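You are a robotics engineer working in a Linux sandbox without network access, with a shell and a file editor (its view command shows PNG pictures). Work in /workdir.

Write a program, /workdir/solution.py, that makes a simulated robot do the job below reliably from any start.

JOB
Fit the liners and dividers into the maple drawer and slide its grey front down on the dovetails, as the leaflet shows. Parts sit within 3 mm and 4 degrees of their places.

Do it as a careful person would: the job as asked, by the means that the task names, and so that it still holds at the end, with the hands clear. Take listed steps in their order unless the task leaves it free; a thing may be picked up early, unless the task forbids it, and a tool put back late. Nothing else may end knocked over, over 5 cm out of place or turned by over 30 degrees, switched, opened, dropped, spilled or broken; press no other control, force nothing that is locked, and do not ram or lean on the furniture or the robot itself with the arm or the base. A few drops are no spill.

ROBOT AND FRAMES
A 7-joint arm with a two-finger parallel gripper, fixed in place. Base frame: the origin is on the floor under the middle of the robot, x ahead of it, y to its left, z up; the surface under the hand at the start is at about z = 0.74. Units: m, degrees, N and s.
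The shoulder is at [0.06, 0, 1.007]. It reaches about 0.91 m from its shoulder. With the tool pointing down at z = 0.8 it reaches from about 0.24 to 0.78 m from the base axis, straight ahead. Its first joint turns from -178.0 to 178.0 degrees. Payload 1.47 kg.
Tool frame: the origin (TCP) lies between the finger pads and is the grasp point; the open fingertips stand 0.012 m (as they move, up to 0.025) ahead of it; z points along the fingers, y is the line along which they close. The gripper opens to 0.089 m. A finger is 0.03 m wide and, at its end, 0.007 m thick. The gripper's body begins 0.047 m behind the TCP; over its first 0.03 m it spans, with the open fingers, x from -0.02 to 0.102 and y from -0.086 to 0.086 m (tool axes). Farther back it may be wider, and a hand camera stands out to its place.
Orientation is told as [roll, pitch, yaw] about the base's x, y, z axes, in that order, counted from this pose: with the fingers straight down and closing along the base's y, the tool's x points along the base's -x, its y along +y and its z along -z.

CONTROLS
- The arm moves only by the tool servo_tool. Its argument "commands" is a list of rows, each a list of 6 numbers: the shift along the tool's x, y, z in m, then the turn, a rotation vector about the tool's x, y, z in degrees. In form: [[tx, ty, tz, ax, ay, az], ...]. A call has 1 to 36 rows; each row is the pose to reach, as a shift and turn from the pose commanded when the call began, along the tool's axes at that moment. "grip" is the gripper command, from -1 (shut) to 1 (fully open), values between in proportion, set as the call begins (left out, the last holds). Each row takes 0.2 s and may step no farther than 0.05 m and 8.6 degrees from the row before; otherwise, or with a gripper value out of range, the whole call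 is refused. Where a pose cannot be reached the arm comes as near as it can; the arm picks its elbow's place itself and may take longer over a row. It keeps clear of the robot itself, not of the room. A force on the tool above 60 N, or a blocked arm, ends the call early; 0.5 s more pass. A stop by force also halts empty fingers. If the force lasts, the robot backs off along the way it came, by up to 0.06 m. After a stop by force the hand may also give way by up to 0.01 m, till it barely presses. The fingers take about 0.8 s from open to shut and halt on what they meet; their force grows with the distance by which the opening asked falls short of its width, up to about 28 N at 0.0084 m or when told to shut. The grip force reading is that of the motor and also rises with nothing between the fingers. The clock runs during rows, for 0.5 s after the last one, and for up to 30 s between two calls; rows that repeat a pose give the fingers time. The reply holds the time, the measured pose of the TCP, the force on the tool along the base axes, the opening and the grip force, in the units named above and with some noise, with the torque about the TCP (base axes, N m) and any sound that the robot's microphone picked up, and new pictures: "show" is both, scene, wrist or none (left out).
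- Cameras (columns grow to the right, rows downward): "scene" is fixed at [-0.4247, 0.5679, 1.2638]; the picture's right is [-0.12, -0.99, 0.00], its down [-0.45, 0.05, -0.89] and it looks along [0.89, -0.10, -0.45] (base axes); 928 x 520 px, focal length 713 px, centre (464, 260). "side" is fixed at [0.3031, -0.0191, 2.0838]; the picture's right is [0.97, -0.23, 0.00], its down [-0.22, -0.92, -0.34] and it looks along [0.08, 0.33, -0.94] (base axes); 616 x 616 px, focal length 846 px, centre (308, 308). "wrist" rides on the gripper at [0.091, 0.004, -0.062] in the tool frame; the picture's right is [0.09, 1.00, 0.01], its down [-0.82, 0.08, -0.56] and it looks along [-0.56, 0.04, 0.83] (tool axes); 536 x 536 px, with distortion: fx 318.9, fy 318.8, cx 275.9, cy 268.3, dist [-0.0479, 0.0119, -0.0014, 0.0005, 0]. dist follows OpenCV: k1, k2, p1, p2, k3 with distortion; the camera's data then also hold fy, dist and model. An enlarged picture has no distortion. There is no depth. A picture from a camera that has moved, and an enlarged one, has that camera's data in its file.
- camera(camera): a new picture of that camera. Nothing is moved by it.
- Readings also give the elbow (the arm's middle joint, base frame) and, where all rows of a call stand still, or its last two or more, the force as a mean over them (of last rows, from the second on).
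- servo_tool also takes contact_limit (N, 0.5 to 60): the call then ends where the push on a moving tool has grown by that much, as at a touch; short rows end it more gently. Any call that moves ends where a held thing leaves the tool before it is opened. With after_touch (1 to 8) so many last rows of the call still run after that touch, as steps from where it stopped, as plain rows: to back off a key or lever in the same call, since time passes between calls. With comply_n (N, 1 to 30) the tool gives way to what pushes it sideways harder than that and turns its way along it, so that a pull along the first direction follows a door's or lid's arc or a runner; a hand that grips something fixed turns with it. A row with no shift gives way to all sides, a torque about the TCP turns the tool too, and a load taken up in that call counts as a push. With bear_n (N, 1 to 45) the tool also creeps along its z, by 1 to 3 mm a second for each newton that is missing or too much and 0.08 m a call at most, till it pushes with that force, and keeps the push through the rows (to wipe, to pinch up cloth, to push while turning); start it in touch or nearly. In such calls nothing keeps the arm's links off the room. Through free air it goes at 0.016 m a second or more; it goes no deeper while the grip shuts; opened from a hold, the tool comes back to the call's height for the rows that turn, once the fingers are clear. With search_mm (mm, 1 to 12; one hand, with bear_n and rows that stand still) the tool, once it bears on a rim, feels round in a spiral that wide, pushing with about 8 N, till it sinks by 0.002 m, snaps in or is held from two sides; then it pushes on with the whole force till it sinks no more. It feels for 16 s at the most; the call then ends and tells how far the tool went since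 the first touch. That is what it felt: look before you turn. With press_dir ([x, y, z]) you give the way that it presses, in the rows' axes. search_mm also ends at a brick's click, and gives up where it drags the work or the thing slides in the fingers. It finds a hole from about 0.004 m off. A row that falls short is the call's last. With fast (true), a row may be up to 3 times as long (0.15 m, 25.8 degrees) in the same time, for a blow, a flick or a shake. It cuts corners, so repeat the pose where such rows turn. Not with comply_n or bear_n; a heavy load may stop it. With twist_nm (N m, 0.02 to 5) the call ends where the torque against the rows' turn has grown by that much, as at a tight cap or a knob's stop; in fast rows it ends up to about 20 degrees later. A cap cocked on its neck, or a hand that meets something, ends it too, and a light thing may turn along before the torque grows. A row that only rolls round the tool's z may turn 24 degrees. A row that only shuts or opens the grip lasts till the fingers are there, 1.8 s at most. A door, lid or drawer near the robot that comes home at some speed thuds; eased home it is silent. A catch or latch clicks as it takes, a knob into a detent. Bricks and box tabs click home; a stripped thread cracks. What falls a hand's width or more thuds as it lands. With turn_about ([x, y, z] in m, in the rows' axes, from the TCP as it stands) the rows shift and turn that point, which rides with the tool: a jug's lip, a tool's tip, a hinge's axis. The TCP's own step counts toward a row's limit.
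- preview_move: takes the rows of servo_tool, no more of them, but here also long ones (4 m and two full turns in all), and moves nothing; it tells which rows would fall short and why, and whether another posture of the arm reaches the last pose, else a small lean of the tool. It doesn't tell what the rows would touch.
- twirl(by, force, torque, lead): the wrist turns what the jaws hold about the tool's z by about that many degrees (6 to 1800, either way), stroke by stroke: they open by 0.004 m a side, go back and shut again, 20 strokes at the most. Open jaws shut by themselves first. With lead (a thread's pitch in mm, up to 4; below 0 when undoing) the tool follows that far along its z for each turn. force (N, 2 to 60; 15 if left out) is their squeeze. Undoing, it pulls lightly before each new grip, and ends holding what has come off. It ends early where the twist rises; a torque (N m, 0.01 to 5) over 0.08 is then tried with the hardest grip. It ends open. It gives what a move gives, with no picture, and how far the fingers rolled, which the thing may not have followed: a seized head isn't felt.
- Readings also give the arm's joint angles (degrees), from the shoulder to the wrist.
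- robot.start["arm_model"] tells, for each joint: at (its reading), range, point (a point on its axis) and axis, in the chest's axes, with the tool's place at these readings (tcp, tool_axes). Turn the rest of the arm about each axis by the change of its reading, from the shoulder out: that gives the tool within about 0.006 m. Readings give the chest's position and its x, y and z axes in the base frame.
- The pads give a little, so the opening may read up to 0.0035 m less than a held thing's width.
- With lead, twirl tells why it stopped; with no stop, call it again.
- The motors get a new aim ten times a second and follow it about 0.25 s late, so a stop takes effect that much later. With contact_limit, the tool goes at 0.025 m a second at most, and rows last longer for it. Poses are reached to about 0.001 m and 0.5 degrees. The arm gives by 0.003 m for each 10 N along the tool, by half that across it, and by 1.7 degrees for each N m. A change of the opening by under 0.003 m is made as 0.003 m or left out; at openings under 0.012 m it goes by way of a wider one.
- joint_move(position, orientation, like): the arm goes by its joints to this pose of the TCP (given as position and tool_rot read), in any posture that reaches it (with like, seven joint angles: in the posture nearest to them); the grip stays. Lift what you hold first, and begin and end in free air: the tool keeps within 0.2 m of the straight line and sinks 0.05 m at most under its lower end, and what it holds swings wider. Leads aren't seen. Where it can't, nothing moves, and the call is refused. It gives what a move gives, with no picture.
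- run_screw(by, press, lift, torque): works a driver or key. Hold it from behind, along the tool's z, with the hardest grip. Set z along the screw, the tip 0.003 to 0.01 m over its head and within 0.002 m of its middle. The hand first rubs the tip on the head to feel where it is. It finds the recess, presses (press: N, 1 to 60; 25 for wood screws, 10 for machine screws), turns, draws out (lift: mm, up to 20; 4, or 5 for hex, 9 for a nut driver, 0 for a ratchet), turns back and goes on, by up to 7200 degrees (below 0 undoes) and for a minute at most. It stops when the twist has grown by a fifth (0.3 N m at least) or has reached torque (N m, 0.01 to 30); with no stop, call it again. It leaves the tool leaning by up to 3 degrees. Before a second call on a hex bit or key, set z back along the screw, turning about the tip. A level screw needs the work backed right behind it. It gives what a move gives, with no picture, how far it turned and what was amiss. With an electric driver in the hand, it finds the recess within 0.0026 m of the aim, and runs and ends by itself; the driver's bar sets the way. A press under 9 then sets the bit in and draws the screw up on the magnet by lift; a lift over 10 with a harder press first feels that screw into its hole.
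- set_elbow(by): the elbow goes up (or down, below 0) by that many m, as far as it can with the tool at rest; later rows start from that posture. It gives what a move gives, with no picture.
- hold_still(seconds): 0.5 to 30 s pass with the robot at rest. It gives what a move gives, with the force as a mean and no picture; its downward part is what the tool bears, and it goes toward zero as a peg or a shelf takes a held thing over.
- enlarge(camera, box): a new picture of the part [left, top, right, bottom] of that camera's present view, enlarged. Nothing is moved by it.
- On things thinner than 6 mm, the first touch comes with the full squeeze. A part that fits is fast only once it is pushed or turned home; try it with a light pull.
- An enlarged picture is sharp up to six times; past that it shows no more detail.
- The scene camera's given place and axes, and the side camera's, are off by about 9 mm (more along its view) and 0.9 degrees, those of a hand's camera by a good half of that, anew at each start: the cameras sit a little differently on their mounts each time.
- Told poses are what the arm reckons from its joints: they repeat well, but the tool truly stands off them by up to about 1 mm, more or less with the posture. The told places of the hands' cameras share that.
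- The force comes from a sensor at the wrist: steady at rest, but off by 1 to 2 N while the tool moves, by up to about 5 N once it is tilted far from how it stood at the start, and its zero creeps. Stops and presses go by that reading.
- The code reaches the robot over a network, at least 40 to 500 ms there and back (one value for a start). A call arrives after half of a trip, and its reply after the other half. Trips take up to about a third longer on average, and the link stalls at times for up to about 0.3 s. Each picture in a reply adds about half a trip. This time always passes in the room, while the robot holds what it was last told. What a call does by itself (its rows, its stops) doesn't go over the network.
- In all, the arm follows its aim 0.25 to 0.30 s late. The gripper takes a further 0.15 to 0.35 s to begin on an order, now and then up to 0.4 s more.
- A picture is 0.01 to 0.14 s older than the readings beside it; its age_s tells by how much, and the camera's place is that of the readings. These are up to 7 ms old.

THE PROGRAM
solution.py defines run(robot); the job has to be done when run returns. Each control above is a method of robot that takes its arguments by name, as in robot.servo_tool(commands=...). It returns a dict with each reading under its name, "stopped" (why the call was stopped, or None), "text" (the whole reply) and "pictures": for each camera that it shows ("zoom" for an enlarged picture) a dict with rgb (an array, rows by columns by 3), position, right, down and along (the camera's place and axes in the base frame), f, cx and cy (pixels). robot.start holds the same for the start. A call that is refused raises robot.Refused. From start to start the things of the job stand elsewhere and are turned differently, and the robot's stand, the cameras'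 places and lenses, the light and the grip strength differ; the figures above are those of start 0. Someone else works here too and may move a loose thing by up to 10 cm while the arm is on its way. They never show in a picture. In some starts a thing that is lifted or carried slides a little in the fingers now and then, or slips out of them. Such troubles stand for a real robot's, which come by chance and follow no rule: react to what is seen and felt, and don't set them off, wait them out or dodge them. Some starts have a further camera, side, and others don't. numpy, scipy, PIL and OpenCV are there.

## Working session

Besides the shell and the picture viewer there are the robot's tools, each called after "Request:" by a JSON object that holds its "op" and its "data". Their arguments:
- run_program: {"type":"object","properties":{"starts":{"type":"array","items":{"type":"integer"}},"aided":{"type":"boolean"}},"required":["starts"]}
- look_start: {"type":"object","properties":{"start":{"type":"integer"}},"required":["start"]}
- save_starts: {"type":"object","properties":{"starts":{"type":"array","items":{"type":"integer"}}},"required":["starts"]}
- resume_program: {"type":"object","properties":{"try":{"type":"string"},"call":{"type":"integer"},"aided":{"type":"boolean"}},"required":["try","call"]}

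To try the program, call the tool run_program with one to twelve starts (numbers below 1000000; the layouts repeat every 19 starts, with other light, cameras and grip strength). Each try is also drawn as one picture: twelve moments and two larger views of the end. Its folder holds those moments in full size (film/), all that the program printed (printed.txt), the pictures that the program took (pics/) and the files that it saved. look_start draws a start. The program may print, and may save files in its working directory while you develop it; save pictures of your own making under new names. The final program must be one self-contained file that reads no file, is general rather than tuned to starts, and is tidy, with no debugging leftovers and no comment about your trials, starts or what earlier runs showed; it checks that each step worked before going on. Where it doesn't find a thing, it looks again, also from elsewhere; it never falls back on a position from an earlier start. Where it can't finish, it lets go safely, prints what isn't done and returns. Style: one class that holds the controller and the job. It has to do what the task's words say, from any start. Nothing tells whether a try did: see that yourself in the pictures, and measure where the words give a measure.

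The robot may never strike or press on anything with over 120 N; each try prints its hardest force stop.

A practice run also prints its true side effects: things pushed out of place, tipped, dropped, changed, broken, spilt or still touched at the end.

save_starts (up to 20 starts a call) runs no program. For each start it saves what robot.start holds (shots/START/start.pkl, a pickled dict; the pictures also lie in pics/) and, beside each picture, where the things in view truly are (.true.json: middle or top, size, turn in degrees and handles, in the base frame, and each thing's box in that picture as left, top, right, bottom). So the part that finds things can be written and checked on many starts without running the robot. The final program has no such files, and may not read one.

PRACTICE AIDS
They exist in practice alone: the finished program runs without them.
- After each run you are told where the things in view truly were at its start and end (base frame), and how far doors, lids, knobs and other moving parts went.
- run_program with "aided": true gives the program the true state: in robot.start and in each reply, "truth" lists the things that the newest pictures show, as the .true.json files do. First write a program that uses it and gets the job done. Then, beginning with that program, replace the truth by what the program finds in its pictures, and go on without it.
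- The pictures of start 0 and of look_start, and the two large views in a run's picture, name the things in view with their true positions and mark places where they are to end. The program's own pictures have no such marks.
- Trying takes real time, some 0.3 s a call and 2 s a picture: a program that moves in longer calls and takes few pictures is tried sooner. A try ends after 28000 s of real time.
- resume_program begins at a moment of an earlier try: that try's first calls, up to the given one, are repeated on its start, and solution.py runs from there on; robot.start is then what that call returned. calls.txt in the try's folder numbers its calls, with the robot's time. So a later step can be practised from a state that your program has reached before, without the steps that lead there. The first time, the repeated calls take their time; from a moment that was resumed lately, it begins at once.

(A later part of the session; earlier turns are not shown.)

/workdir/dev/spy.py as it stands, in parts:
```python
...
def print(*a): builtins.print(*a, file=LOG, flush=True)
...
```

```bash
cd /workdir/dev; cat p4_job.py p6_run.py
```

```text
    # Going about

    def overhead(self, pose, height):
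        """The pose at a height above the rim, moved toward easier reach if need be.

        High up, where its load has room to swing, the tool points straight down.
        """
        pose = plumb(pose) if height > LOW else pose
        pose = shift(z=self.shell[2, 3] + height - pose[2, 3]) @ pose
        outward = unit(np.r_[pose[:2, 3], 0])
        step = shift(*(8 * np.sign(520 - pose[:3, 3] @ outward) * outward))
        for _ in range(12):
            if self.posture(pose)[1] < 40:
                break
            pose = step @ pose
        return pose

    def lifted(self, pose):
        """The pose straight above at which the hand and a board in it are clear of the kit."""
        return shift(z=max(self.shell[2, 3] + 85 - pose[2, 3], 0)) @ pose

    def rise(self, height=LOW):
        """Goes up to a carrying height."""
        if self.aim[2, 3] < self.shell[2, 3] + height - 5:
            self.move(self.lifted(self.aim), self.overhead(self.aim, height))

    def travel(self, pose, height=LOW, **options):
        """Goes over, at a carrying height, to a pose that lies above the kit, or nearly there."""
        self.rise(height)
        if self.swing(self.overhead(pose, height)):
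            if not (self.move(self.lifted(pose), pose, **options) or self.reply["stopped"]):
                self.move(pose)
            if not self.reply["stopped"] and norm((self.aim - pose)[:3, 3]) < 20:
                return
        raise RuntimeError("the arm could not get there")

    def feel(self, pose):
        """Goes to a nearby pose and gives the force and torque at rest there."""
        self.rows([pose], rest=2)
        return self.wrench

    def poise(self, pose):
        """Like feel, in free air, where the tool must stand at its aim."""
        self.feel(pose)
        if norm((self.tool - pose)[:3, 3]) > 1.6:
            self.aim = self.tool
            self.feel(pose)
        return self.wrench

    def lower(self, floor, zero, limit, pace):
        """Sinks to a height, or till the tool bears more than limit, and tells whether it does."""
        creep = 0
        for _ in range(80):
            if self.aim[2, 3] < floor + 0.01:
                return False
            if creep:
                self.feel(shift(z=-0.4) @ self.aim)
                creep -= 1
            else:
                below = shift(z=-min(self.aim[2, 3] - floor, 30 * pace)) @ self.aim
                creep = 0 if self.move(below, step=pace, rest=0, contact_limit=limit) else 4
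            print('     z %.1f' % (self.tool[2, 3] - floor), creep, (self.wrench - zero)[:3] @ self.tool[:3, :3], (self.wrench - zero)[3:] @ self.tool[:3, :3])  # DBG
            if self.wrench[2] - zero[2] > 0.8 * limit:
                return True
        raise RuntimeError("the arm could not get down there")

    # Watching the drawer

    def fitted(self):
        return [part for part in self.parts if part.seat is not None]

    @staticmethod
    def free_edges(part):
        """The edges of a fitted part that neither a wall nor another part abuts."""
        edges = outline(part.kind)
        middle = edges.mean(axis=1)
        free = (np.abs(middle[:, 0]) < SIZES[part.kind][0] / 2 - 1) | (part.kind == "front")
        return edges[free & ((middle[:, 1] > 0) | ("liner" not in part.kind))]

    def drawer_edges(self):
        """The edges of the rim and of the fitted parts, in the shell's frame at scale 1."""
        edges = [apply(part.seat, self.free_edges(part) * self.scale) / self.scale
                 for part in self.fitted()]
        return np.concatenate([rim_edges()] + edges)

    def watch_shell(self):
        """Measures where the shell stands, looking farther if it was moved.  Gives the shots."""
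        rim = rim_edges()
        for height in (380, 450, None):
            shots = self.views(self.shell, [(0, 0, 250)], (133, 127))
            shell, agree = self.refine(shots, rim, self.shell, (3, 3, 0, 0, 0, 2), (4, 2, 1.2))
            print('inspect', untwist(inv(self.shell) @ shell)[[0, 1, 5]], round(agree, 2))  # DBG
            if agree > 0.75:
                self.shell = shell
                return shots
            if height:
                shots = shots[:1] + self.views(self.shell, [(0, 0, height)], (240, 230))[:1]
                pose = self.search(shots, rim, self.shell, 130, np.arange(-42, 43, 2), 2.0)[0][1]
                self.shell = self.search(shots, rim, pose, 16, np.arange(-2, 2.1, 0.5), 1.0)[0][1]
        raise RuntimeError("the shell was not seen where it had been")

    def inspect(self):
        """Measures where the fitted parts stand in the shell, and notes which are in place."""
        shots = self.watch_shell()
        for part in self.fitted():
            pose, agree = self.refine(shots, self.free_edges(part), self.shell @ part.seat,
                                      (1, 1, 0, 0, 0, 0.5))
            part.seat = inv(self.shell) @ pose
            offset = untwist(inv(part.planned) @ part.seat)
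            part.in_place = agree > 0.88 and np.abs(offset).max() < 1.8
            print('   ', part.kind, offset[[0, 1, 5]], round(agree, 2))  # DBG

    def seat_for(self, kind, planned):
        """The planned seat, moved as the parts have moved whose grooves hold it."""
        crossings = []
        for part in self.fitted():
            other = inv(planned) @ part.planned
            reach = self.half(kind)[0] + THICK, self.half(part.kind)[0]
            if abs(other[1, 0]) > 0.9 and (np.abs(other[:2, 3]) < reach).all():
                point = [other[0, 3], 0, 0]
                moved = apply(inv(planned) @ part.seat @ inv(other), point) - point
                crossings.append((point[0], *moved[:2]))
        if not crossings:
            return planned
        at, along, across = np.transpose(crossings)
        slope = np.polyfit(at, across, 1)[0]
        x, y = ((values.max() + values.min()) / 2 for values in (along, across - slope * at))
        return planned @ shift(x, y) @ turn(z=np.degrees(slope))

    # Taking a part

    def crowded(self, pose):
        """On which side of a board (1, -1 or 0 for none) the tall front leaves the hand no room."""
        x, y, _ = (inv(pose) @ self.parts[-1].pose)[:3, 3]
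        return int(np.sign(y)) if 10 < abs(y) < 65 and abs(x) < 190 else 0

    def choose(self, kind, seat):
        """A loose part of this kind, the tool's pose on it, and its seat the better way round.

        One that stands on the shell comes first, and one beside the front last.
        """
        offset = LANE / 2 * self.scale if kind == "cross divider" else 0
        flips = (0, 180) if kind in ("cross divider", "short divider") else (0,)
        seats, options = [seat @ turn(z=flip) for flip in flips], []
        for part in self.parts:
            if part.kind != kind or part.seat is not None:
                continue
            crowded, perched = abs(self.crowded(part.pose)), (part.pose - part.home)[2, 3] > 20
            depth, leans = (11, (0,)) if crowded else (28, (0, 10, 20))
            for way, goal, lean in product((0, 180), seats, leans):
                hold = (turn(z=way) @ TOOL_DOWN @ shift(offset, 0, depth / 2) @ turn(y=lean)
                        @ shift(z=depth / 2 - FINGERTIP))
                ends = part.pose @ hold, self.shell @ goal @ hold
                poses = [shift(z=up) @ pose for pose in ends for up in (0, 80)]
                cost = sum(self.posture(pose)[1] for pose in poses + [self.lookout(part, hold)])
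                options.append((cost + 2 * lean + 1000 * (crowded - perched), part, hold, goal))
        return min(options, key=lambda option: option[0])[1:]

    def locate(self, part):
        """Looks whether a part stands upright about where it was, and notes its pose."""
        half, edges = self.half(part.kind)[0], outline(part.kind)
        away = self.crowded(part.pose)
        spots = [(way * 35, way * 10 - 15 * away if away else way * 30, 220) for way in (1, -1)]
        shots = self.views(part.pose, spots, (half + 35, 25))
        ways = (0,) if part.kind == "front" else (0, 180)
        turns = np.add.outer(ways, np.linspace(-1, 1, 7) * np.degrees(1.5 / half)).ravel()
        score, pose, _ = self.search(shots, edges, part.pose, (40, 3), turns, 0.5)[0]
        pose, agree = self.refine(shots, edges, pose, (2, 2, 0, 0, 0, 2), (1.5, 1.0))
        print(' locate', untwist(inv(part.pose) @ pose)[[0, 1, 2, 5]], round(score, 2), round(agree, 2))  # DBG
        if score + agree > 1.3:
            part.pose, part.astray = pose, False
        return not part.astray

    def lookout(self, part, hold):
        """A tool pose much like the hold, with the camera close above an end of the part."""
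        half, bearing = self.half(part.kind)[0], heading((part.pose @ hold)[:3, 0])
        end, options = np.sign(hold[0, 0]) * (half - 10) if half > 50 else 0, []
        for side, lean in product((1, -1), (18, 12, 6)):
            pose = self.viewpoint(apply(part.pose, [side * end, 0, 140]), bearing, lean)
            cost = self.posture(pose)[1] - lean / 2 - 5 * side
            options.append((cost + 100 * (self.leaflet_gap(pose) < SPARE), pose))
        return min(options, key=lambda option: option[0])[1]

    def sight(self, part, hold):
        """Measures from close by where along its slot a part stands."""
        half, flank, _ = self.half(part.kind)
        self.travel(self.lookout(part, hold), grip=grip(2 * flank + 8))
        shot = self.snap()
        eye = (inv(part.pose) @ shot.told)[0, 3]
        ends = np.array([[(x, y - 1.6, 0), (x, y + 1.6, 0)] for x in (-half, half)
                         for y in (-2.4, -0.8, 0.8, 2.4) if abs(x - eye) < 50])
        pose, agree = self.refine([shot], outline(part.kind), part.pose, (0, 2, 0, 0, 0, 1))
        y = untwist(inv(part.pose) @ pose)[[1, 5]]  # DBG
        pose, found = self.refine([shot], ends / self.scale, pose, (2, 0, 0, 0, 0, 0), (2.5, 1.2))
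        print(' end 0', untwist(inv(part.pose) @ pose)[0].round(2), round(found, 2), 'y', y, round(agree, 2))  # DBG
        if agree < 0.4 or found < 0.3:
            raise RuntimeError("it no longer stood where it had been seen")
        return part.pose @ shift((inv(part.pose) @ pose)[0, 3])

    def pick(self, part, hold):
        """Lifts a part out of its slot.  One beside the front is first tipped away from it."""
        part.astray, self.last_seen = True, part.pose
        pose = upright = self.sight(part, hold)
        self.move(shift(z=45) @ pose @ hold)
        zero, side = self.poise(self.aim), self.crowded(pose)
        if side:
            pose = upright @ shift(y=-side) @ turn(x=8 * side)
            self.move(shift(z=18) @ pose @ hold)
            self.move(shift(z=7) @ pose @ hold, step=1.5, rest=0, contact_limit=5)
            pose = upright @ shift(y=-5 * side) @ turn(x=8 * side)
            self.move(shift(z=7) @ pose @ hold, step=1)
        if self.lower((pose @ hold)[2, 3], zero, 2, 0.5 if side else 3):
            self.feel(shift(z=1.5) @ self.aim)
        self.clasp(pose, 2 * self.half(part.kind)[1], SIZES[part.kind])
        print(' shut', self.opening, self.reply['grasp_force'], self.wrench - zero, untwist(self.held @ hold)[:3])  # DBG
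        drawn, lifted = pose @ shift(z=25), upright @ shift(0, -9 * side, 55)
        self.move(drawn @ inv(self.held), lifted @ inv(self.held), step=4)

    def clasp(self, pose, width, size):
        """Shuts the fingers on a part that has this pose, this width between them and this size."""
        self.rows([self.aim], rest=3, grip=-1)
        if abs(self.opening - width) > 3:
            print(' clasp', self.opening, width)  # DBG
            self.let_go()
            raise RuntimeError("the fingers did not get hold of it")
        x, _, z = (inv(self.aim) @ self.tool)[:3, 3]
        self.held = shift(-x, 0, -z) @ inv(self.aim) @ pose
        self.width, self.size = self.opening, size

    def let_go(self):
        """Opens the fingers a little and draws them back."""
        self.held, self.last_seen = None, self.tool
        self.set_grip(self.opening + 6)
        self.move(self.aim @ shift(z=-BACK), step=12)

    def set_down(self, pose, height=LOW):
        """Stands the held part at a pose, or on whatever it meets on the way down."""
        tool = pose @ inv(self.held)
        self.travel(shift(z=60) @ tool, height)
        self.lower(tool[2, 3] - 8, self.poise(self.aim), 3.5, 1.5)
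        print(' set down', (self.tool - tool)[:3, 3])  # DBG
        self.let_go()
        self.move(shift(z=50) @ self.aim)

    def put_back(self, part):
        """Stands the held part in its slot, or in another if the hand has no room there."""
        if self.crowded(part.pose):
            top = shift(z=2 * self.half(part.kind)[2]) @ inv(self.held)
            tools = [slot @ turn(z=way) @ top for slot in self.free_slots(part) for way in (0, 180)]
            part.pose = self.easiest(tools) @ self.held
        self.set_down(part.pose)

    # Fitting a part

    def square_up(self, seat):
        """Presses a divider that is held off its middle onto the others, so that it is level."""
        rest = self.shell @ shift(0, -18, HEIGHT * self.scale) @ seat @ inv(self.held)
        self.travel(shift(z=32) @ rest)
        self.lower(rest[2, 3] - 5, self.poise(self.aim), 7, 1.5)
        print(' square', self.tool[2, 3] - rest[2, 3], self.wrench)  # DBG
        self.move(shift(z=28) @ rest)

    def align(self, part):
        """The shell's pose as the camera sees it from the arm's present posture."""
        shot = self.snap()
        screens = [(part.kind, shift(z=-slid) @ shot.tool @ self.held) for slid in (0, 20)]
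        shell, agree = self.refine([shot], self.drawer_edges(), self.shell, (2, 2, 0, 0, 0, 1),
                                   (3.0, 2.0, 1.2), screens)
        print(' align', untwist(inv(self.shell) @ shell)[[0, 1, 2, 5]], round(agree, 2), self.opening)  # DBG
        if agree < 0.7:
            raise RuntimeError("the shell no longer stood where it had been seen")
        return shell

    def bring(self, part, seat, entry):
        """Takes the held part above its seat.  Gives the seat's pose as it is seen from there."""
        aside = {"front": 0, "short divider": 0, "cross divider": 10}.get(part.kind, 32)
        above = self.shell @ seat @ shift(aside * np.sign(self.held[0, 0]), 0, entry + 28)
        if part.kind == "cross divider":
            self.square_up(seat)
            self.move(above @ inv(self.held))
        else:
            self.travel(above @ inv(self.held))
        return self.align(part) @ seat

    @staticmethod
    def passes(kind, offsets, at):
        """The chance that a part clears its gap at this share of its half length.

        An offset says how far it is off the gap: along, across, and at its ends by its skew.
        """
        along, across, skew = np.moveaxis(offsets, -1, 0)
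        along = along * np.sign(at) if abs(at) > 0.7 and kind in BOARDS else np.abs(along)
        return expit((0.8 - along) / 0.15) * expit((0.7 - np.abs(across + at * skew)) / 0.15)

    def insert(self, part, seat):
        """Lowers the held part into its seat and lets go.  Tells whether it was felt to go home.

        Where it catches, the likeliest place of the gap that is not yet ruled out is tried next.
        """
        kind, half = part.kind, self.half(part.kind)[0]
        entry = {"front": SHELL_HEIGHT, "side liner": HEIGHT + SUNK}.get(kind, HEIGHT) * self.scale
        pace = 0.8 if kind == "cross divider" else 1.5
        frame = self.bring(part, seat, entry)

        def tool(up, along=0.0, across=0.0, skew=0.0):
            pose = frame @ shift(along, across, up) @ turn(z=np.degrees(skew / half))
            return pose @ inv(self.held)

        zero = self.poise(tool(entry + 26))
        rng = np.random.default_rng(0)
        gaps = rng.normal(size=(3000, 3)) * (1.3, 1, half / 250)
        gaps *= rng.choice([0.4, 0.4, 1.0], (len(gaps), 1))
        belief = np.ones(len(gaps))
        for _ in range(20 if kind == "front" else 10):
            bears = (self.lower(tool(entry - 7)[2, 3], zero, 0.9, 0.6)
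                     or self.lower(tool(-5)[2, 3], zero, 2.5, pace))
            x, y, up, _, _, yaw = untwist(inv(frame) @ self.tool @ self.held)
            print('  try %.2f %.2f %.2f up %.1f' % (x, y, yaw, up), bears, self.opening)  # DBG
            if up < 20:
                self.let_go()
                return bears and up < 1.5
            load = self.wrench - zero
            lever = 1000 * (load[3:] @ frame[:3, 1]) / max(load[2], 0.1)
            caught_at = np.clip((inv(self.held)[0, 3] - lever) / half, -1, 1)
            belief *= 1 - 0.95 * self.passes(kind, (x, y, np.radians(yaw) * half) - gaps, caught_at)
            trials = gaps[rng.choice(len(gaps), 150, p=belief / belief.sum()), None]
            chances = self.passes(kind, trials - gaps, -1) * self.passes(kind, trials - gaps, 1)
            best = trials[np.argmax(chances @ belief), 0]
            self.rows(2 * [shift(z=3) @ self.aim] + [tool(up + 2.5, *best)])
        raise RuntimeError("it would not go in")

    def push_home(self, seat):
        """Slides a standing liner against its wall with the fingers' edges, low down."""
        foot = self.shell @ seat @ shift(0, THICK / 2 * self.scale, -HEIGHT * self.scale)
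        face = foot @ shift(0, 16, FINGERTIP - 1)
        home = self.easiest([face @ turn(z=way) @ TOOL_DOWN for way in (90, -90)])

        def tool(gap):
            return shift(*(gap * face[:3, 1])) @ home

        self.travel(shift(z=80) @ tool(26), grip=grip(60))
        if not self.move(tool(26), step=4, rest=0, contact_limit=6):
            raise RuntimeError("something lay in the fingers' way")
        self.move(tool(2), tool(0), tool(-1.5), step=2)
        self.move(tool(8), step=4)

    def press_home(self, part, seat):
        """Presses with shut fingers where a part's top belongs.  Tells whether it is there."""
        x = LANE / 2 * self.scale if part.kind == "cross divider" else 0
        top = self.shell @ seat @ shift(x, 5 if "liner" in part.kind else 0)
        tool = self.easiest([top @ shift(z=FINGERTIP) @ turn(z=way) @ TOOL_DOWN
                             for way in (0, 180)])
        self.travel(shift(z=70) @ tool, grip=-0.97)
        zero = self.poise(self.aim)
        if self.lower(tool[2, 3] - 5, zero, 1.5, 1.5) and self.tool[2, 3] < tool[2, 3] + 22:
            self.lower(tool[2, 3] - 6, zero, 7, 0.6)
        print(' press', self.tool[2, 3] - tool[2, 3], self.wrench - zero)  # DBG
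        return -2.5 < self.tool[2, 3] - tool[2, 3] < 1.5

    def install(self, part, hold, planned):
        """Takes a part from its rack to its seat."""
        seat, liner = self.seat_for(part.kind, planned), "liner" in part.kind
        print('==', part.kind, untwist(inv(planned) @ seat)[[0, 1, 5]], 'from', untwist(inv(self.bench) @ part.pose)[[0, 1, 2, 5]], 't', self.reply['time'])  # DBG
        self.pick(part, hold)
        try:
            down = self.insert(part, seat @ shift(y=19 * liner))
        except RuntimeError:
            over_seat = norm((self.tool - self.shell @ seat)[:2, 3]) < 45
            if self.held is not None or not over_seat:
                raise
            down = False
        if liner:
            self.push_home(planned)
        if not (down or self.press_home(part, seat)):
            raise RuntimeError("it did not sit down in its seat")
        part.seat, part.planned, part.astray = seat, planned, False

    def confirm(self, parts):
        """Checks that these parts sit in their places: by sight, and if in doubt, by touch."""
        self.inspect()
        for part in [part for part in parts if not part.in_place]:
            liner = "liner" in part.kind
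            if liner:
                self.push_home(part.planned)
            if not self.press_home(part, part.planned):
                part.seat, part.astray, self.last_seen = None, True, self.tool
                raise RuntimeError(f"the {part.kind} was not in its seat")
            if liner:
                self.inspect()

    # The job

    def planned_seat(self, step):
        """The pose in the shell's frame that a step of the leaflet gives its part."""
        kind, x, y, yaw = step
        top = SIZES["front"][2] - SHELL_HEIGHT if kind == "front" else -SUNK
        return shift(*(self.scale * np.array([x, y, top]))) @ turn(z=yaw)

    def steps_left(self):
        return [step for step in STEPS if all(part.step != step for part in self.fitted())]

    def clearance(self, pose, edges):
        """How far an outline at this pose stays from the boards' racks and from the leaflet."""
        points = apply(pose, chop(edges, 5, 0)[:, 0] * self.scale)
        plate = self.scale * np.array(RACK_BLOCKS["board"][0])[[1, 3]]
        gaps = [(np.abs(apply(inv(self.slot(part)), points)[:, :2]) - plate).max(axis=1).min()
                for part in self.parts if part.kind in BOARDS]
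        return min(*gaps, 4 - apply(inv(self.leaflet), points)[:, 0].max())

    def wall_hold(self):
        """A tool pose on the middle of one of the shell's walls."""
        heights = cv2.dilate(self.relief(), np.ones((3, 3)))
        walls = [self.shell @ turn(z=side) @ shift(0, (out - WALL / 2) * self.scale)
                 for side, out in zip(range(0, 360, 90), 2 * (SHELL_Y, SHELL_X))]

        def cost(tool):
            return self.posture(tool)[1] + 1000 * (not self.has_room(heights, tool, WALL + 10))
        return min((wall @ turn(z=way) @ TOOL_DOWN for wall in walls for way in (0, 180)), key=cost)

    def make_room(self):
        """Slides the empty shell a little if the front would come down on a rack."""
        def room(shell):
            return self.clearance(shell @ self.planned_seat(STEPS[-1]), outline("front"))

        def merit(offset):
            shell = self.shell @ offset
            gap = min(room(shell), self.clearance(shell, rim_edges()) + 3, 8)
            return 5 * gap - norm(untwist(offset) * (1, 1, 1, 3, 3, 3))

        print('room', room(self.shell))  # DBG
        if room(self.shell) > 2.5:
            return
        steps = product(range(-20, 21, 4), repeat=3)
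        offset = max((shift(x, y) @ turn(z=yaw / 2) for x, y, yaw in steps), key=merit)
        tool = self.wall_hold()
        print(' slide', untwist(offset), untwist(inv(self.bench) @ tool)[:3])  # DBG
        self.travel(shift(z=45) @ tool, grip=grip(WALL + 10))
        self.lower(tool[2, 3], self.poise(self.aim), 2, 3)
        self.clasp(self.shell, WALL * self.scale, (2 * SHELL_X, 2 * SHELL_Y, SHELL_HEIGHT))
        self.shell = self.shell @ offset
        self.move(self.shell @ inv(self.held), step=1, rest=0, contact_limit=12)
        print(' slid', self.reply['stopped'], self.wrench)  # DBG
        self.let_go()
        self.watch_shell()

    def assemble(self):
        """Works through the leaflet.  After a setback, it tidies up and starts the step afresh."""
        setbacks, part = 0, None
        while steps := self.steps_left():
            try:
                if self.held is not None:
                    self.put_back(part)
                if setbacks:
                    self.inspect()
                for part in self.parts:
                    if part.astray:
                        self.retrieve(part)
                if not self.fitted():
                    self.make_room()
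                part, hold, planned = self.choose(steps[0][0], self.planned_seat(steps[0]))
                part.step = steps[0]
                self.install(part, hold, planned)
                self.confirm([part] if steps[1:] else self.parts)
                setbacks = 0
            except RuntimeError as error:
                print(' SETBACK', sys.exc_info()[1], apply(inv(self.bench), self.tool[:3, 3]), self.reply['time'], 'call', self.robot.n)  # DBG
                setbacks += 1
                if setbacks == 8:
                    raise
                print(f"Starting over with the {steps[0][0]}: {error}.")

    def retire(self):
        """Sets down whatever is still held, and takes the hand clear."""
        if self.held is not None:
            self.lower(self.shell[2, 3] - SHELL_HEIGHT * self.scale, self.feel(self.aim), 3.5, 3)
            self.let_go()
        if self.shell is not None:
            self.rise()

    def run(self):
        """Does the job, or as much of it as it can, and says what is left."""
        try:
            self.survey()
            self.assemble()
        except (RuntimeError, LookupError, ValueError, cv2.error, self.robot.Refused) as error:
            print(traceback.format_exc()[-600:])  # DBG
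            print(f"Stopped: {error}.")
            print("Not fitted:", ", ".join(step[0] for step in self.steps_left()))
        with suppress(RuntimeError, self.robot.Refused):
            self.retire()
```

```bash
cd /workdir; for s in 6 16 11; do echo == $s; grep -v REFUSED runs/026_start$s/log.txt | sed -n '/DROP/,$p' | cut -c1-170 | head -40; done; ls runs/026_start6 runs/026_start6/film
```

```text
== 6
DROP 0 side liner up call 55
 SETBACK it slipped out of the fingers [-24.3   12.12  92.4 ] 125.2 call 55
Starting over with the side liner: it slipped out of the fingers.
inspect [-0.05 -0.25  0.02] 1.0
 locate [16.61 -3.65  0.    1.05] 0.11 0.44
 guess (-24, 12) 0.72 [ -21.61   40.13  -40.89  -16.86 -119.88  118.99]
 examine 0.78 [-21.66  40.01 -40.4   15.72 121.76 116.34] call 92
PLAN up [(48, -60, 75), (10, -16, 45)]
 approach 15 36 48 short 0.0 [  -1.8   18.5   -2.1  126.     5.2   50.  -160.6] call 98
     z 24.1 0 [-2.11  0.01 -0.4 ] [-0.02 -0.1  -0.01]
     z 24.1 4 [-1.14  0.12 -0.17] [ 0.   -0.07 -0.01]
     z 24.1 3 [-0.84  0.07 -0.11] [-0.02 -0.04  0.01]
     z 24.2 2 [-3.14  0.46 -1.11] [-0.06 -0.02  0.05]
 set down [ 0.86 -0.49 16.21]
 approach 45 36 10 short 0.0 [ -5.9  -0.4  27.7 143.4 -96.8  22.7 -57.6] call 118
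 clasp 0.0 9.574019990541409
 SETBACK the fingers did not get hold of it [  9.07 199.04 102.6 ] 284.5 call 121
Starting over with the side liner: the fingers did not get hold of it.
inspect [ 0.11  0.49 -0.12] 1.0
 locate [ 21.62  -1.54   0.   179.49] 0.12 0.35
 guess (36, 199) 0.61 [ -35.44  183.48  -32.92   -9.48 -118.87  111.32]
 examine 0.76 [ -35.3   182.73  -33.28   -8.49 -115.72  113.59] call 158
PLAN up [(48, -8, 75), (10, 16, 45)]
 approach 7 6 48 short 0.0 [  21.7    9.5   -0.3  144.4  -13.3   22.4 -118.2] call 164
     z 24.5 0 [ 2.98 -0.2  -0.47] [-0.    0.02 -0.02]
 set down [ 0.1   0.04 16.47]
 approach 45 36 10 short 0.0 [ -6.1  -0.4  27.9 143.5 -97.3  23.  -57. ] call 180
 clasp 0.0 9.574019990541409
 SETBACK the fingers did not get hold of it [  9.36 199.61 102.1 ] 423.2 call 183
Starting over with the side liner: the fingers did not get hold of it.
inspect [-0.03  0.16 -0.06] 1.0
 locate [ 21.33   2.41   0.   179.21] 0.11 0.37
 guess (37, 199) 0.71 [ 22.65 231.95   2.13 -46.51  80.18 -48.42]
 examine 0.78 [ 22.42 231.85   2.73 -46.4  -79.49  48.54] call 220
PLAN up [(48, 29, 45), (10, 16, 45)]
 approach 16 36 48 short 0.0 [ 36.2  24.9  -7.5 109.5  -9.3  57.9 135.5] call 226
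     z 25.6 4 [-0.68  0.14 -0.43] [ 0.02  0.01 -0.01]
     z 25.6 3 [-0.51  0.13 -0.17] [ 0.02  0.02 -0.  ]
     z 25.5 2 [-2.06  0.6  -1.84] [-0.02  0.01  0.02]
     z 25.5 1 [-2.25  0.59 -1.97] [0.01 0.   0.02]
== 16
DROP 0 side liner flat call 55
 SETBACK it slipped out of the fingers [  -5.46 -161.95   92.58] 108.6 call 55
Starting over with the side liner: it slipped out of the fingers.
inspect [ 0.08 -0.16  0.03] 1.0
 locate [-4.13 -2.13  0.   -0.78] 0.15 0.39
 guess (-5, -162) 0.54 [ -16.77 -214.14  -21.75   -3.88  -84.11  158.91]
 examine 0.6 [ -15.42 -208.29  -24.14   -1.29   87.71 -157.09] call 91
 guess (-90, -90) 0.61 [  37.12 -162.32  -41.14  -90.7     3.36    2.94]
 examine 0.55 [ -15.62 -216.92  -18.56   -0.53   90.27 -155.35] call 116
 guess (-90, -90) 0.52 [ -15.46 -207.19  -20.22    2.86  -95.41  150.53]
 examine 0.59 [ -15.35 -208.52  -23.27   -1.18   86.1  -158.03] call 129
 guess (90, -90) 0.53 [ -25.35 -163.08  -40.67   -2.24  132.71  118.81]
 examine 0.53 [ -15.54 -215.97  -21.9    -0.61 -100.76  147.86] call 153
 guess (90, -90) 0.47 [  46.08 -162.37  -42.23   -3.84 -134.81 -114.28]
 examine 0.54 [ -12.39 -215.87  -33.68    1.53  104.4  -145.08] call 166
 guess (-90, -270) 0.5 [ -19.8  -334.55   -6.29    0.78  178.54    0.07]
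 examine 0.46 [  40.78 -361.54  -30.02  158.4    -0.62    1.07] call 191
 guess (-90, 90) 0.5 [129.47 139.44 -30.41  24.17 -26.08 -85.66]
 examine 0.46 [ 92.72  10.25 -43.08  64.15 -59.37 -69.81] call 227
 guess (-90, 90) 0.46 [-213.36   25.63  -27.48  -12.32    9.18  -89.57]
 examine 0.46 [-143.66    3.86  -17.19  102.87  109.84   36.51] call 241
tion.py", line 1745, in <genexpr>
    if not any(self.stand_up(part, middle) for middle in self.hunt(part.kind)):
                                                         ~~~~~~~~~^^^^^^^^^^^
  File "solution.py", line 1511, in hunt
    guesses = self.spot(self.views(self.bench @ shift(x, y, -20), AROUND, (125, 125)), kind)
                        ~~~~~~~~~~^^^^^^^^^^^^^^^^^^^^^^^^^^^^^^^^^^^^^^^^^^^^^^^^^^^
  File "solution.py", line 1900, in limit
    if spy.n > 230 + 45 * last: raise LookupError('too long')
                                ^^^^^^^^^^^^^^^^^^^^^^^^^^^^^
LookupError: too long

Stopped: too long.
Not fitted: side liner, side liner, end liner, end liner, long divider, long divider, long divider, cross divider, short divider, short divider, short divider, short divi
== 11
DROP 2 end liner flat call 115
 SETBACK it slipped out of the fingers [  -3.82 -130.16   92.23] 264.5 call 115
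Starting over with the end liner: it slipped out of the fingers.
inspect [-0.11  0.28  0.01] 0.95
    side liner [-0.34  0.42 -0.02] 1.0
    side liner [0.37 0.44 0.04] 0.85
 locate [-17.14  -2.94   0.   179.62] 0.15 0.27
 guess (-4, -130) 0.59 [-34.93 -48.22  -8.63 -63.15 -83.6  105.44]
 examine 0.76 [-34.59 -48.66  -8.76 -61.53 -80.45 106.68] call 151
PLAN flat [(46, -58, 15), (46, 11, 60), (9, 3, 45)]
 approach 7 36 46 short 0.0 [  35.8   13.     0.7  128.3   -5.8   44.9 -117.3] call 157
     z 22.3 0 [ 0.07 -0.04  0.1 ] [-0.01  0.   -0.  ]
     z 7.5 4 [ 0.82  0.05 -2.29] [-0.02 -0.1  -0.01]
     z 7.5 3 [ 0.22  0.08 -0.52] [-0.01  0.02 -0.  ]
     z 7.5 2 [ 0.89  0.21 -2.43] [-0.04  0.07  0.01]
     z 7.5 1 [ 1.1   0.23 -2.86] [-0.06 -0.09 -0.04]
 set down [-0.02  0.17 -0.5 ]
 approach 30 36 46 short 0.0 [  20.4   14.6    6.2  131.7   54.7   30.8 -109.9] call 177
     z 22.6 0 [-0.1  -0.17 -0.08] [-0.03 -0.    0.01]
     z 8.7 4 [-0.57 -0.24 -0.27] [ 0.   -0.02 -0.  ]
     z 8.7 3 [-0.48 -0.23 -0.29] [-0.   -0.01  0.  ]
     z 8.7 2 [-2.    0.31 -1.49] [-0.06 -0.03  0.03]
     z 8.7 1 [-2.63  0.43 -1.85] [-0.03 -0.03  0.03]
 set down [0.4  0.43 0.74]
 approach 45 36 9 short 0.0 [50.1 44.3 11.9 78.5  8.8 99.6 22.7] call 197
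     z 22.8 0 [ 0.1   0.13 -0.08] [ 0.03 -0.02 -0.  ]
     z 7.4 4 [ 0.85  0.25 -0.6 ] [ 0.03 -0.07 -0.01]
     z 7.4 3 [ 0.45  0.17 -0.41] [ 0.04 -0.03  0.  ]
     z 7.4 2 [ 2.43  0.3  -2.05] [ 0.   -0.2  -0.03]
 set down [ 0.66 -0.06 -0.64]
inspect [-0.33  0.79  0.29] 1.0
 locate [   1.38   -0.47    0.   -179.99] 0.77 1.0
== end liner [0.   0.36 0.01] from [   8.61 -251.46   -0.89  179.58] t 508.0
 end 0 0.19 0.67 y [-0.51  0.03] 1.0
     z 0.0 0 [-0.1   0.1  -0.08] [ 0.01 -0.01 -0.01]
 shut 9.2 27.5 [-0.12 -0.12  0.24  0.01  0.    0.01] [-0.08 -0.    0.12]
 align [-0.08 -0.37  0.    0.03] 1.0 9.2
     z 15.6 0 [ 0.48  0.2  -0.14] [ 0.01 -0.01 -0.01]
     z -0.5 0 [ 0.34  0.21 -0.14] [ 0.03 -0.   -0.  ]
     z 4.2 4 [ 0.41  0.13 -0.44] [ 0.01 -0.02 -0.  ]
runs/026_start6:
calls.txt
film
film.png
log.pkl
log.txt
pics
printed.txt
solution.py

runs/026_start6/film:
00_0s.png
01_23s.png
02_50s.png
03_68s.png
04_107s.png
05_139s.png
06_190s.png
07_250s.png
08_314s.png
09_380s.png
10_474s.png
11_573s.png
```

View /workdir/runs/026_start6/film.png

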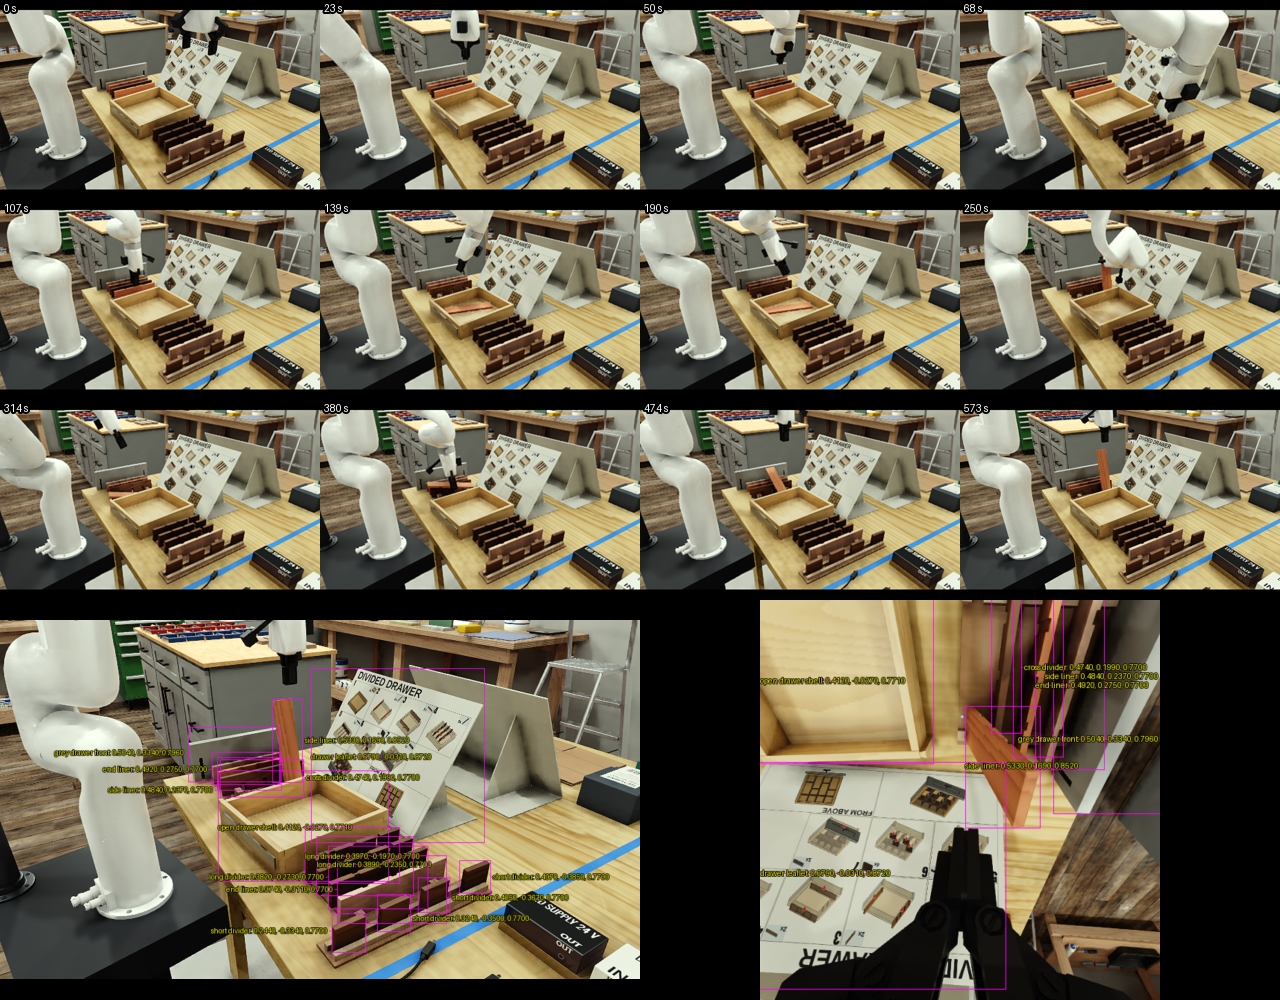

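View /workdir/runs/026_start11/film.png

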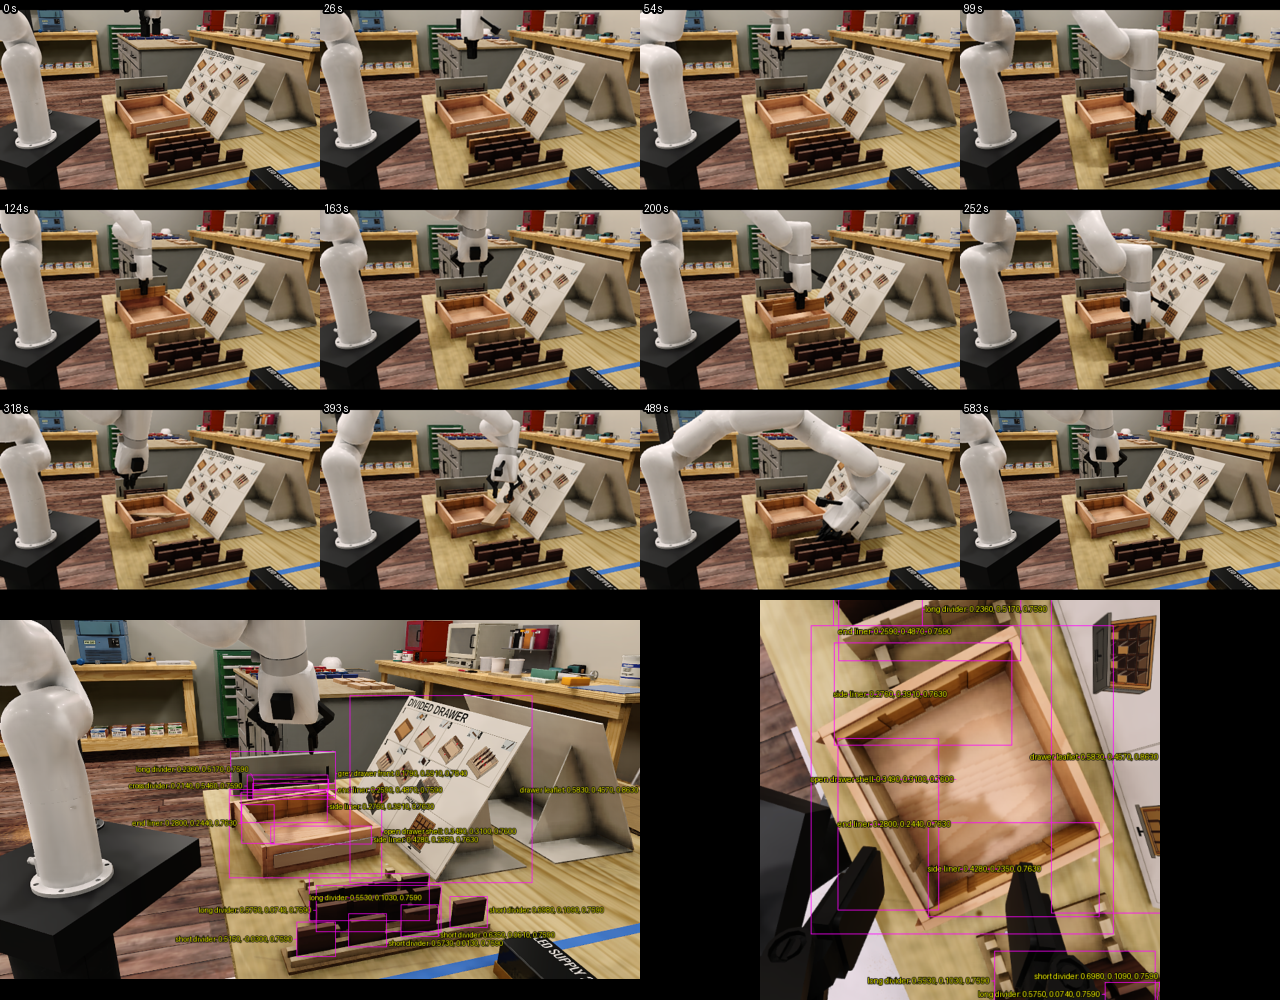

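```bash
cd /workdir; grep -v REFUSED runs/026_start11/log.txt | tail -22 | cut -c1-150; ls runs/026_start11/pics | tail -5; for s in 0 1 3 8 14; do echo == $s; grep -E "PLAN|set down|approach|clasp|SETBACK" runs/026_start$s/log.txt | cut -c1-70; done
```

```text
     z 4.2 4 [ 0.41  0.13 -0.44] [ 0.01 -0.02 -0.  ]
     z 4.2 3 [ 0.37  0.03 -0.61] [-0.01 -0.04  0.  ]
     z 4.2 2 [ 0.28 -0.43 -3.13] [ 0.04 -0.2   0.02]
  try 0.10 0.38 -0.02 up -0.8 True 9.2
inspect [ 0.28 -0.63 -0.02] 1.0
    side liner [-0.26  0.37 -0.02] 1.0
    end liner [-0.57  0.61 -0.03] 1.0
    side liner [ 0.5   0.61 -0.01] 1.0
Traceback (most recent call last):
  File "solution.py", line 1843, in run
    self.assemble()
    ~~~~~~~~~~~~~^^
  File "solution.py", line 1819, in assemble
    part, hold, planned = self.choose(steps[0][0], self.planned_seat(steps[0]))
                          ~~~~~~~~~~~^^^^^^^^^^^^^^^^^^^^^^^^^^^^^^^^^^^^^^^^^^
  File "solution.py", line 1896, in stop
    if len(j.fitted()) > last: raise LookupError('test over')
                               ^^^^^^^^^^^^^^^^^^^^^^^^^^^^^^
LookupError: test over

Stopped: test over.
Not fitted: end liner, long divider, long divider, long divider, cross divider, short divider, short divider, short divider, short divider, front
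272_wrist.png
291_wrist.json
291_wrist.png
292_zoom.json
292_zoom.png
== 0
 SETBACK it slipped out of the fingers [ -11.93 -241.02   92.86] 112.7
== 1
 SETBACK it slipped out of the fingers [-23.32  44.03  92.13] 109.4 ca
PLAN up [(46, -31, 75), (9, -16, 45)]
 approach 15 6 46 short 0.0 [51.3 36.9  0.6 96.5 -0.5 61.6  0.4] call 
 set down [0.42 0.19 0.04]
 approach 45 36 9 short 0.0 [ 47.7   3.1  26.7 141.6 -96.5  26.6 -55.2
 set down [0.56 0.09 1.29]
== 3
 SETBACK it slipped out of the fingers [ -0.58 137.32  91.89] 121.4 ca
PLAN up [(10, 105, 30)]
 approach 49 36 10 short 0.0 [ 77.5  37.8   6.5 101.2 -47.8  76.4 -95.
 set down [ 0.42  0.03 -0.42]
== 8
 SETBACK it slipped out of the fingers [-25.16  16.28  92.52] 327.7 ca
PLAN up [(9, -6, 15)]
 approach 2 36 9 short 0.0 [ 57.3  20.    2.2 117.3  -0.4  44.6  11.4]
 set down [ 0.23  0.14 -0.29]
== 14
 SETBACK it slipped out of the fingers [-23.08 -65.46  92.33] 126.5 ca
PLAN up [(9, 0, 0)]
 approach 36 6 9 short 0.0 [ 10.6  17.7  -1.9 129.   57.8  44.1 -36.9]
 set down [ 0.3  -0.19  0.87]
```

View /workdir/runs/026_start11/pics/292_zoom.png

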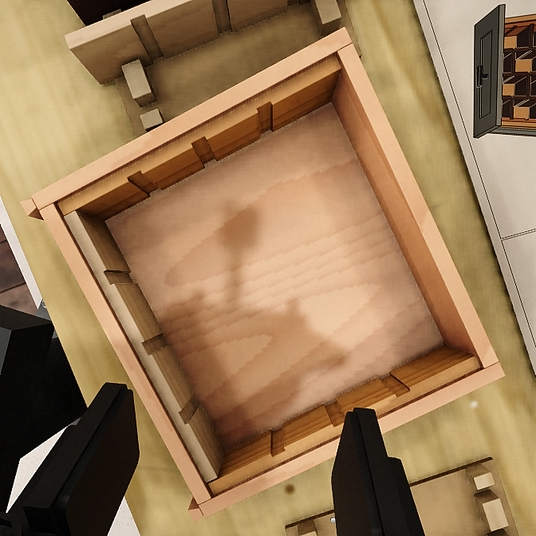

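```bash
cd /workdir; ls runs | wc -l; ls runs/*/log.txt | wc -l; grep -H "set down" runs/*/log.txt | python3 -c "
import sys,re
z=[]
for l in sys.stdin:
    v=[float(x) for x in re.findall(r'-?\d+\.\d*',l.split('set down')[1])]
    z.append((l.split('/')[1],v[2]))
print(len(z)); print([(a,round(b)) for a,b in z if abs(b)>3])"
```

```text
176
146
54
[('016_start3', 4), ('019_start10', 6), ('019_start11', 13), ('019_start5', 3), ('019_start7', 16), ('019_start7', 16), ('019_start8', 15), ('019_start8', 18), ('022_start65', 5), ('024_start87', 26), ('026_start6', 16), ('026_start6', 16), ('026_start6', 18)]
```

View /workdir/runs/026_start16/film.png

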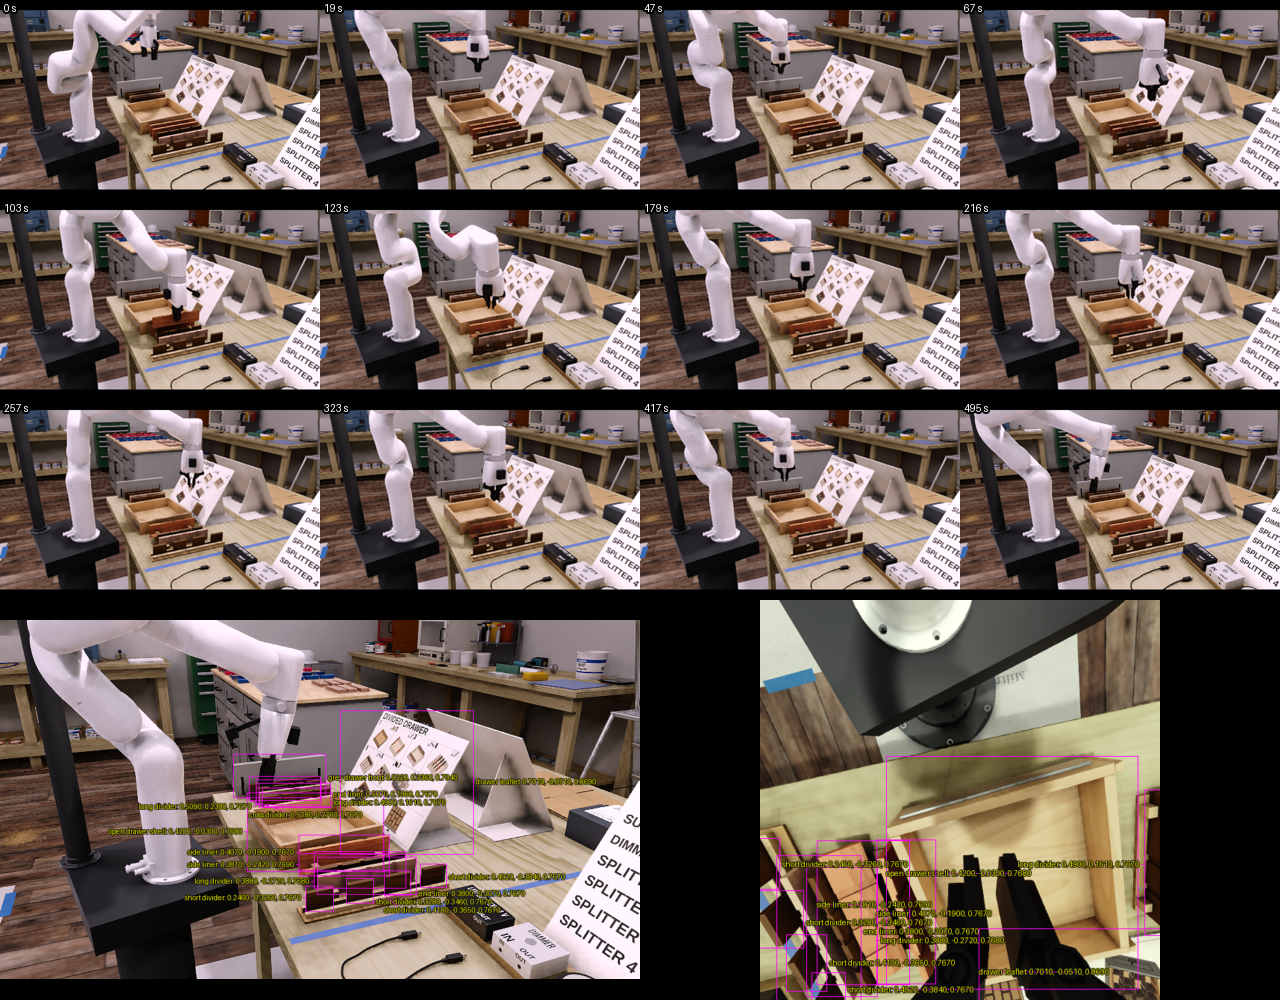

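```bash
cd /workdir; cat dev/off.py; ls runs/026_start16/pics | grep png | tr '\n' ' ' | cut -c1-900
```

```text
import sys,time,glob; sys.path.insert(0,'/workdir/dev')
from util import *
from lib import *
from mont import mont
np.set_printoptions(precision=2,suppress=True,linewidth=200)
def load(run):
    D=pickle.load(open(f'/workdir/runs/{run}/log.pkl','rb'))
    j=DrawerFitter.__new__(DrawerFitter); vars(j).update(D['state']); j.robot=SimpleNamespace(start=D['start'])
    return j,D
def shots(j,D,tag,kind=('wrist','zoom')):
    out=[]
    for t,n,k,r in D['log']:
        if r and 'position' in r: j.read(r)
        if t==tag and r: out+=[j.develop(p) for c,p in r.get('pictures',{}).items() if c in kind]
    return out
def u8(a,g=1): return (255*(np.nan_to_num(a).clip(0,255)/255)**g).astype('uint8')
def truth_pose(t,s):
    P=shift(t['centre'][0]*1000,t['centre'][1]*1000,t['foot_top_z'][1]*1000)@turn(z=t['yaw'])
    if 'shell' in t['name']: P=P@shift(0,4.4*s)
    if 'front' in t['name']: P=P@shift(0,13.6*s)
    return P
def load2(run):
    f=open(f'/workdir/runs/{run}/log.pkl','rb'); st=pickle.load(f); L=[]
    while True:
        try: L.append(pickle.load(f))
        except Exception: break
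    return st,L
def at(st,L,n):
    """controller as it stood after call n"""
    j=DrawerFitter(SimpleNamespace(start=st)); vars(j).update(L[min(n+1,len(L)-1)][4]); return j
def pic(st,L,n):
    j=at(st,L,n); return j.develop(list(L[n][3]['pictures'].values())[0])
def calls(L,a=0,b=None):
    for n,(t,c,k,r,s) in list(enumerate(L))[a:b]:
        if r and 'position' in r: print(n,t.replace('/rows','').replace('fit/',''),len(k.get('commands',[])),'t',r['time'],'z',round(r['position'][2]*1000,1),'o',round(r['opening']*1000,1),'g',r['grasp_force'],'F',r.get('mean force',r['contact_force']),(r['stopped'] or '')[:90],r.get('sound',''))
        else: print(n,t,c)
def draw(j,shot,items,up=1,g=0.8):
    im=u8(shot.image,g); im=cv2.resize(im,None,fx=up,fy=up,interpolation=cv2.INTER_CUBIC)
    for edges,col in items:
        for a,b in chop(edges,2.0,0):
            p=(pixels(shot,apply(inv(shot.told@j.correction),a))+0.5)*up-0.5
            if np.abs(p).max()<5000: cv2.circle(im,tuple(np.round(p*16).astype(int).tolist()),12,col,-1,cv2.LINE_AA,4)
    return im
def fall(name):
    D=pickle.load(open(f'/workdir/falls/{name}.pkl','rb')); j=DrawerFitter(SimpleNamespace(start=D['start'])); vars(j).update(D['state'])
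    for s in D['far']+D['near']: s.image=s.image.astype(np.float32)
    for k,p in enumerate(j.parts):
        if not hasattr(p,'home'): p.home=p.pose
        p.astray = k==D['i'] or k in D['gone']
    j.leaflet=pickle.load(open('/workdir/dev/leaflets.pkl','rb'))[name.rsplit('_',1)[0]]; j.robot.n=0
    return j,j.parts[D['i']],D
FALLS=sorted(f.split('/')[-1][:-4] for f in glob.glob('/workdir/falls/*.pkl'))
def state(name):
    s0,s=pickle.load(open(f'/workdir/states/{name}.pkl','rb')); j=DrawerFitter(SimpleNamespace(start=s0)); vars(j).update(s); j.robot.n=0
    for p in j.parts:
        if not hasattr(p,'home'): p.home=p.pose; p.astray=False
    if getattr(j,'leaflet',None) is None: j.leaflet=pickle.load(open('/workdir/dev/leaflets.pkl','rb')).get(name.replace('start',''))
    return j
STATES=sorted((f.split('/')[-1][:-4] for f in glob.glob('/workdir/states/*.pkl')),key=lambda n:int(n.split('start')[1])%19)
def head(run,n):
    f=open(f'/workdir/runs/{run}/log.pkl','rb'); st=pickle.load(f); return st,[pickle.load(f) for _ in range(n)]
def hunt(name):
    D=pickle.load(open(f'/workdir/hunts/{name}.pkl','rb')); j=DrawerFitter(SimpleNamespace(start=D['start'])); vars(j).update(D['state']); j.robot.n=0
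    for s in D['shots']: s.image=s.image.astype(np.float32)
    return j,j.parts[D['i']],D,D['shots'] if D['kind']=='far' else D['shots'][1::2]
HUNTS=sorted(f.split('/')[-1][:-4] for f in glob.glob('/workdir/hunts/*.pkl'))
000_scene.png 000_side.png 000_wrist.png 003_wrist.png 006_wrist.png 009_wrist.png 011_wrist.png 014_wrist.png 016_wrist.png 019_wrist.png 021_wrist.png 024_wrist.png 027_wrist.png 028_zoom.png 030_wrist.png 031_zoom.png 034_wrist.png 035_zoom.png 037_wrist.png 038_zoom.png 041_wrist.png 042_zoom.png 045_wrist.png 046_zoom.png 048_wrist.png 049_zoom.png 051_wrist.png 053_zoom.png 057_wrist.png 072_wrist.png 073_zoom.png 076_wrist.png 077_zoom.png 079_wrist.png 080_zoom.png 085_wrist.png 086_zoom.png 088_wrist.png 089_zoom.png 092_wrist.png 093_zoom.png 095_wrist.png 096_zoom.png 099_wrist.png 100_zoom.png 102_wrist.png 103_zoom.png 105_wrist.png 107_zoom.png 109_wrist.png 110_zoom.png 113_wrist.png 114_zoom.png 116_wrist.png 117_zoom.png 119_wrist.png 120_zoom.png 122_wrist.png 124_zoom.png 128_wrist.png 129_zoom.png 131_wrist.png 132_zoom.png 135_wrist.png 136_zoom.png 138_wrist.png 139
```

```bash
cd /workdir; python3 -c "
import cv2,numpy as np
a=[cv2.imread(f'runs/026_start16/pics/{n}_zoom.png') for n in (110,114,117,120)]
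a=[cv2.resize((255*(x/255)**0.7).astype('uint8'),(450,450)) for x in a]
cv2.imwrite('/tmp/m.png',np.vstack([np.hstack(a[:2]),np.hstack(a[2:])]))"
```

```text
(no output)
```

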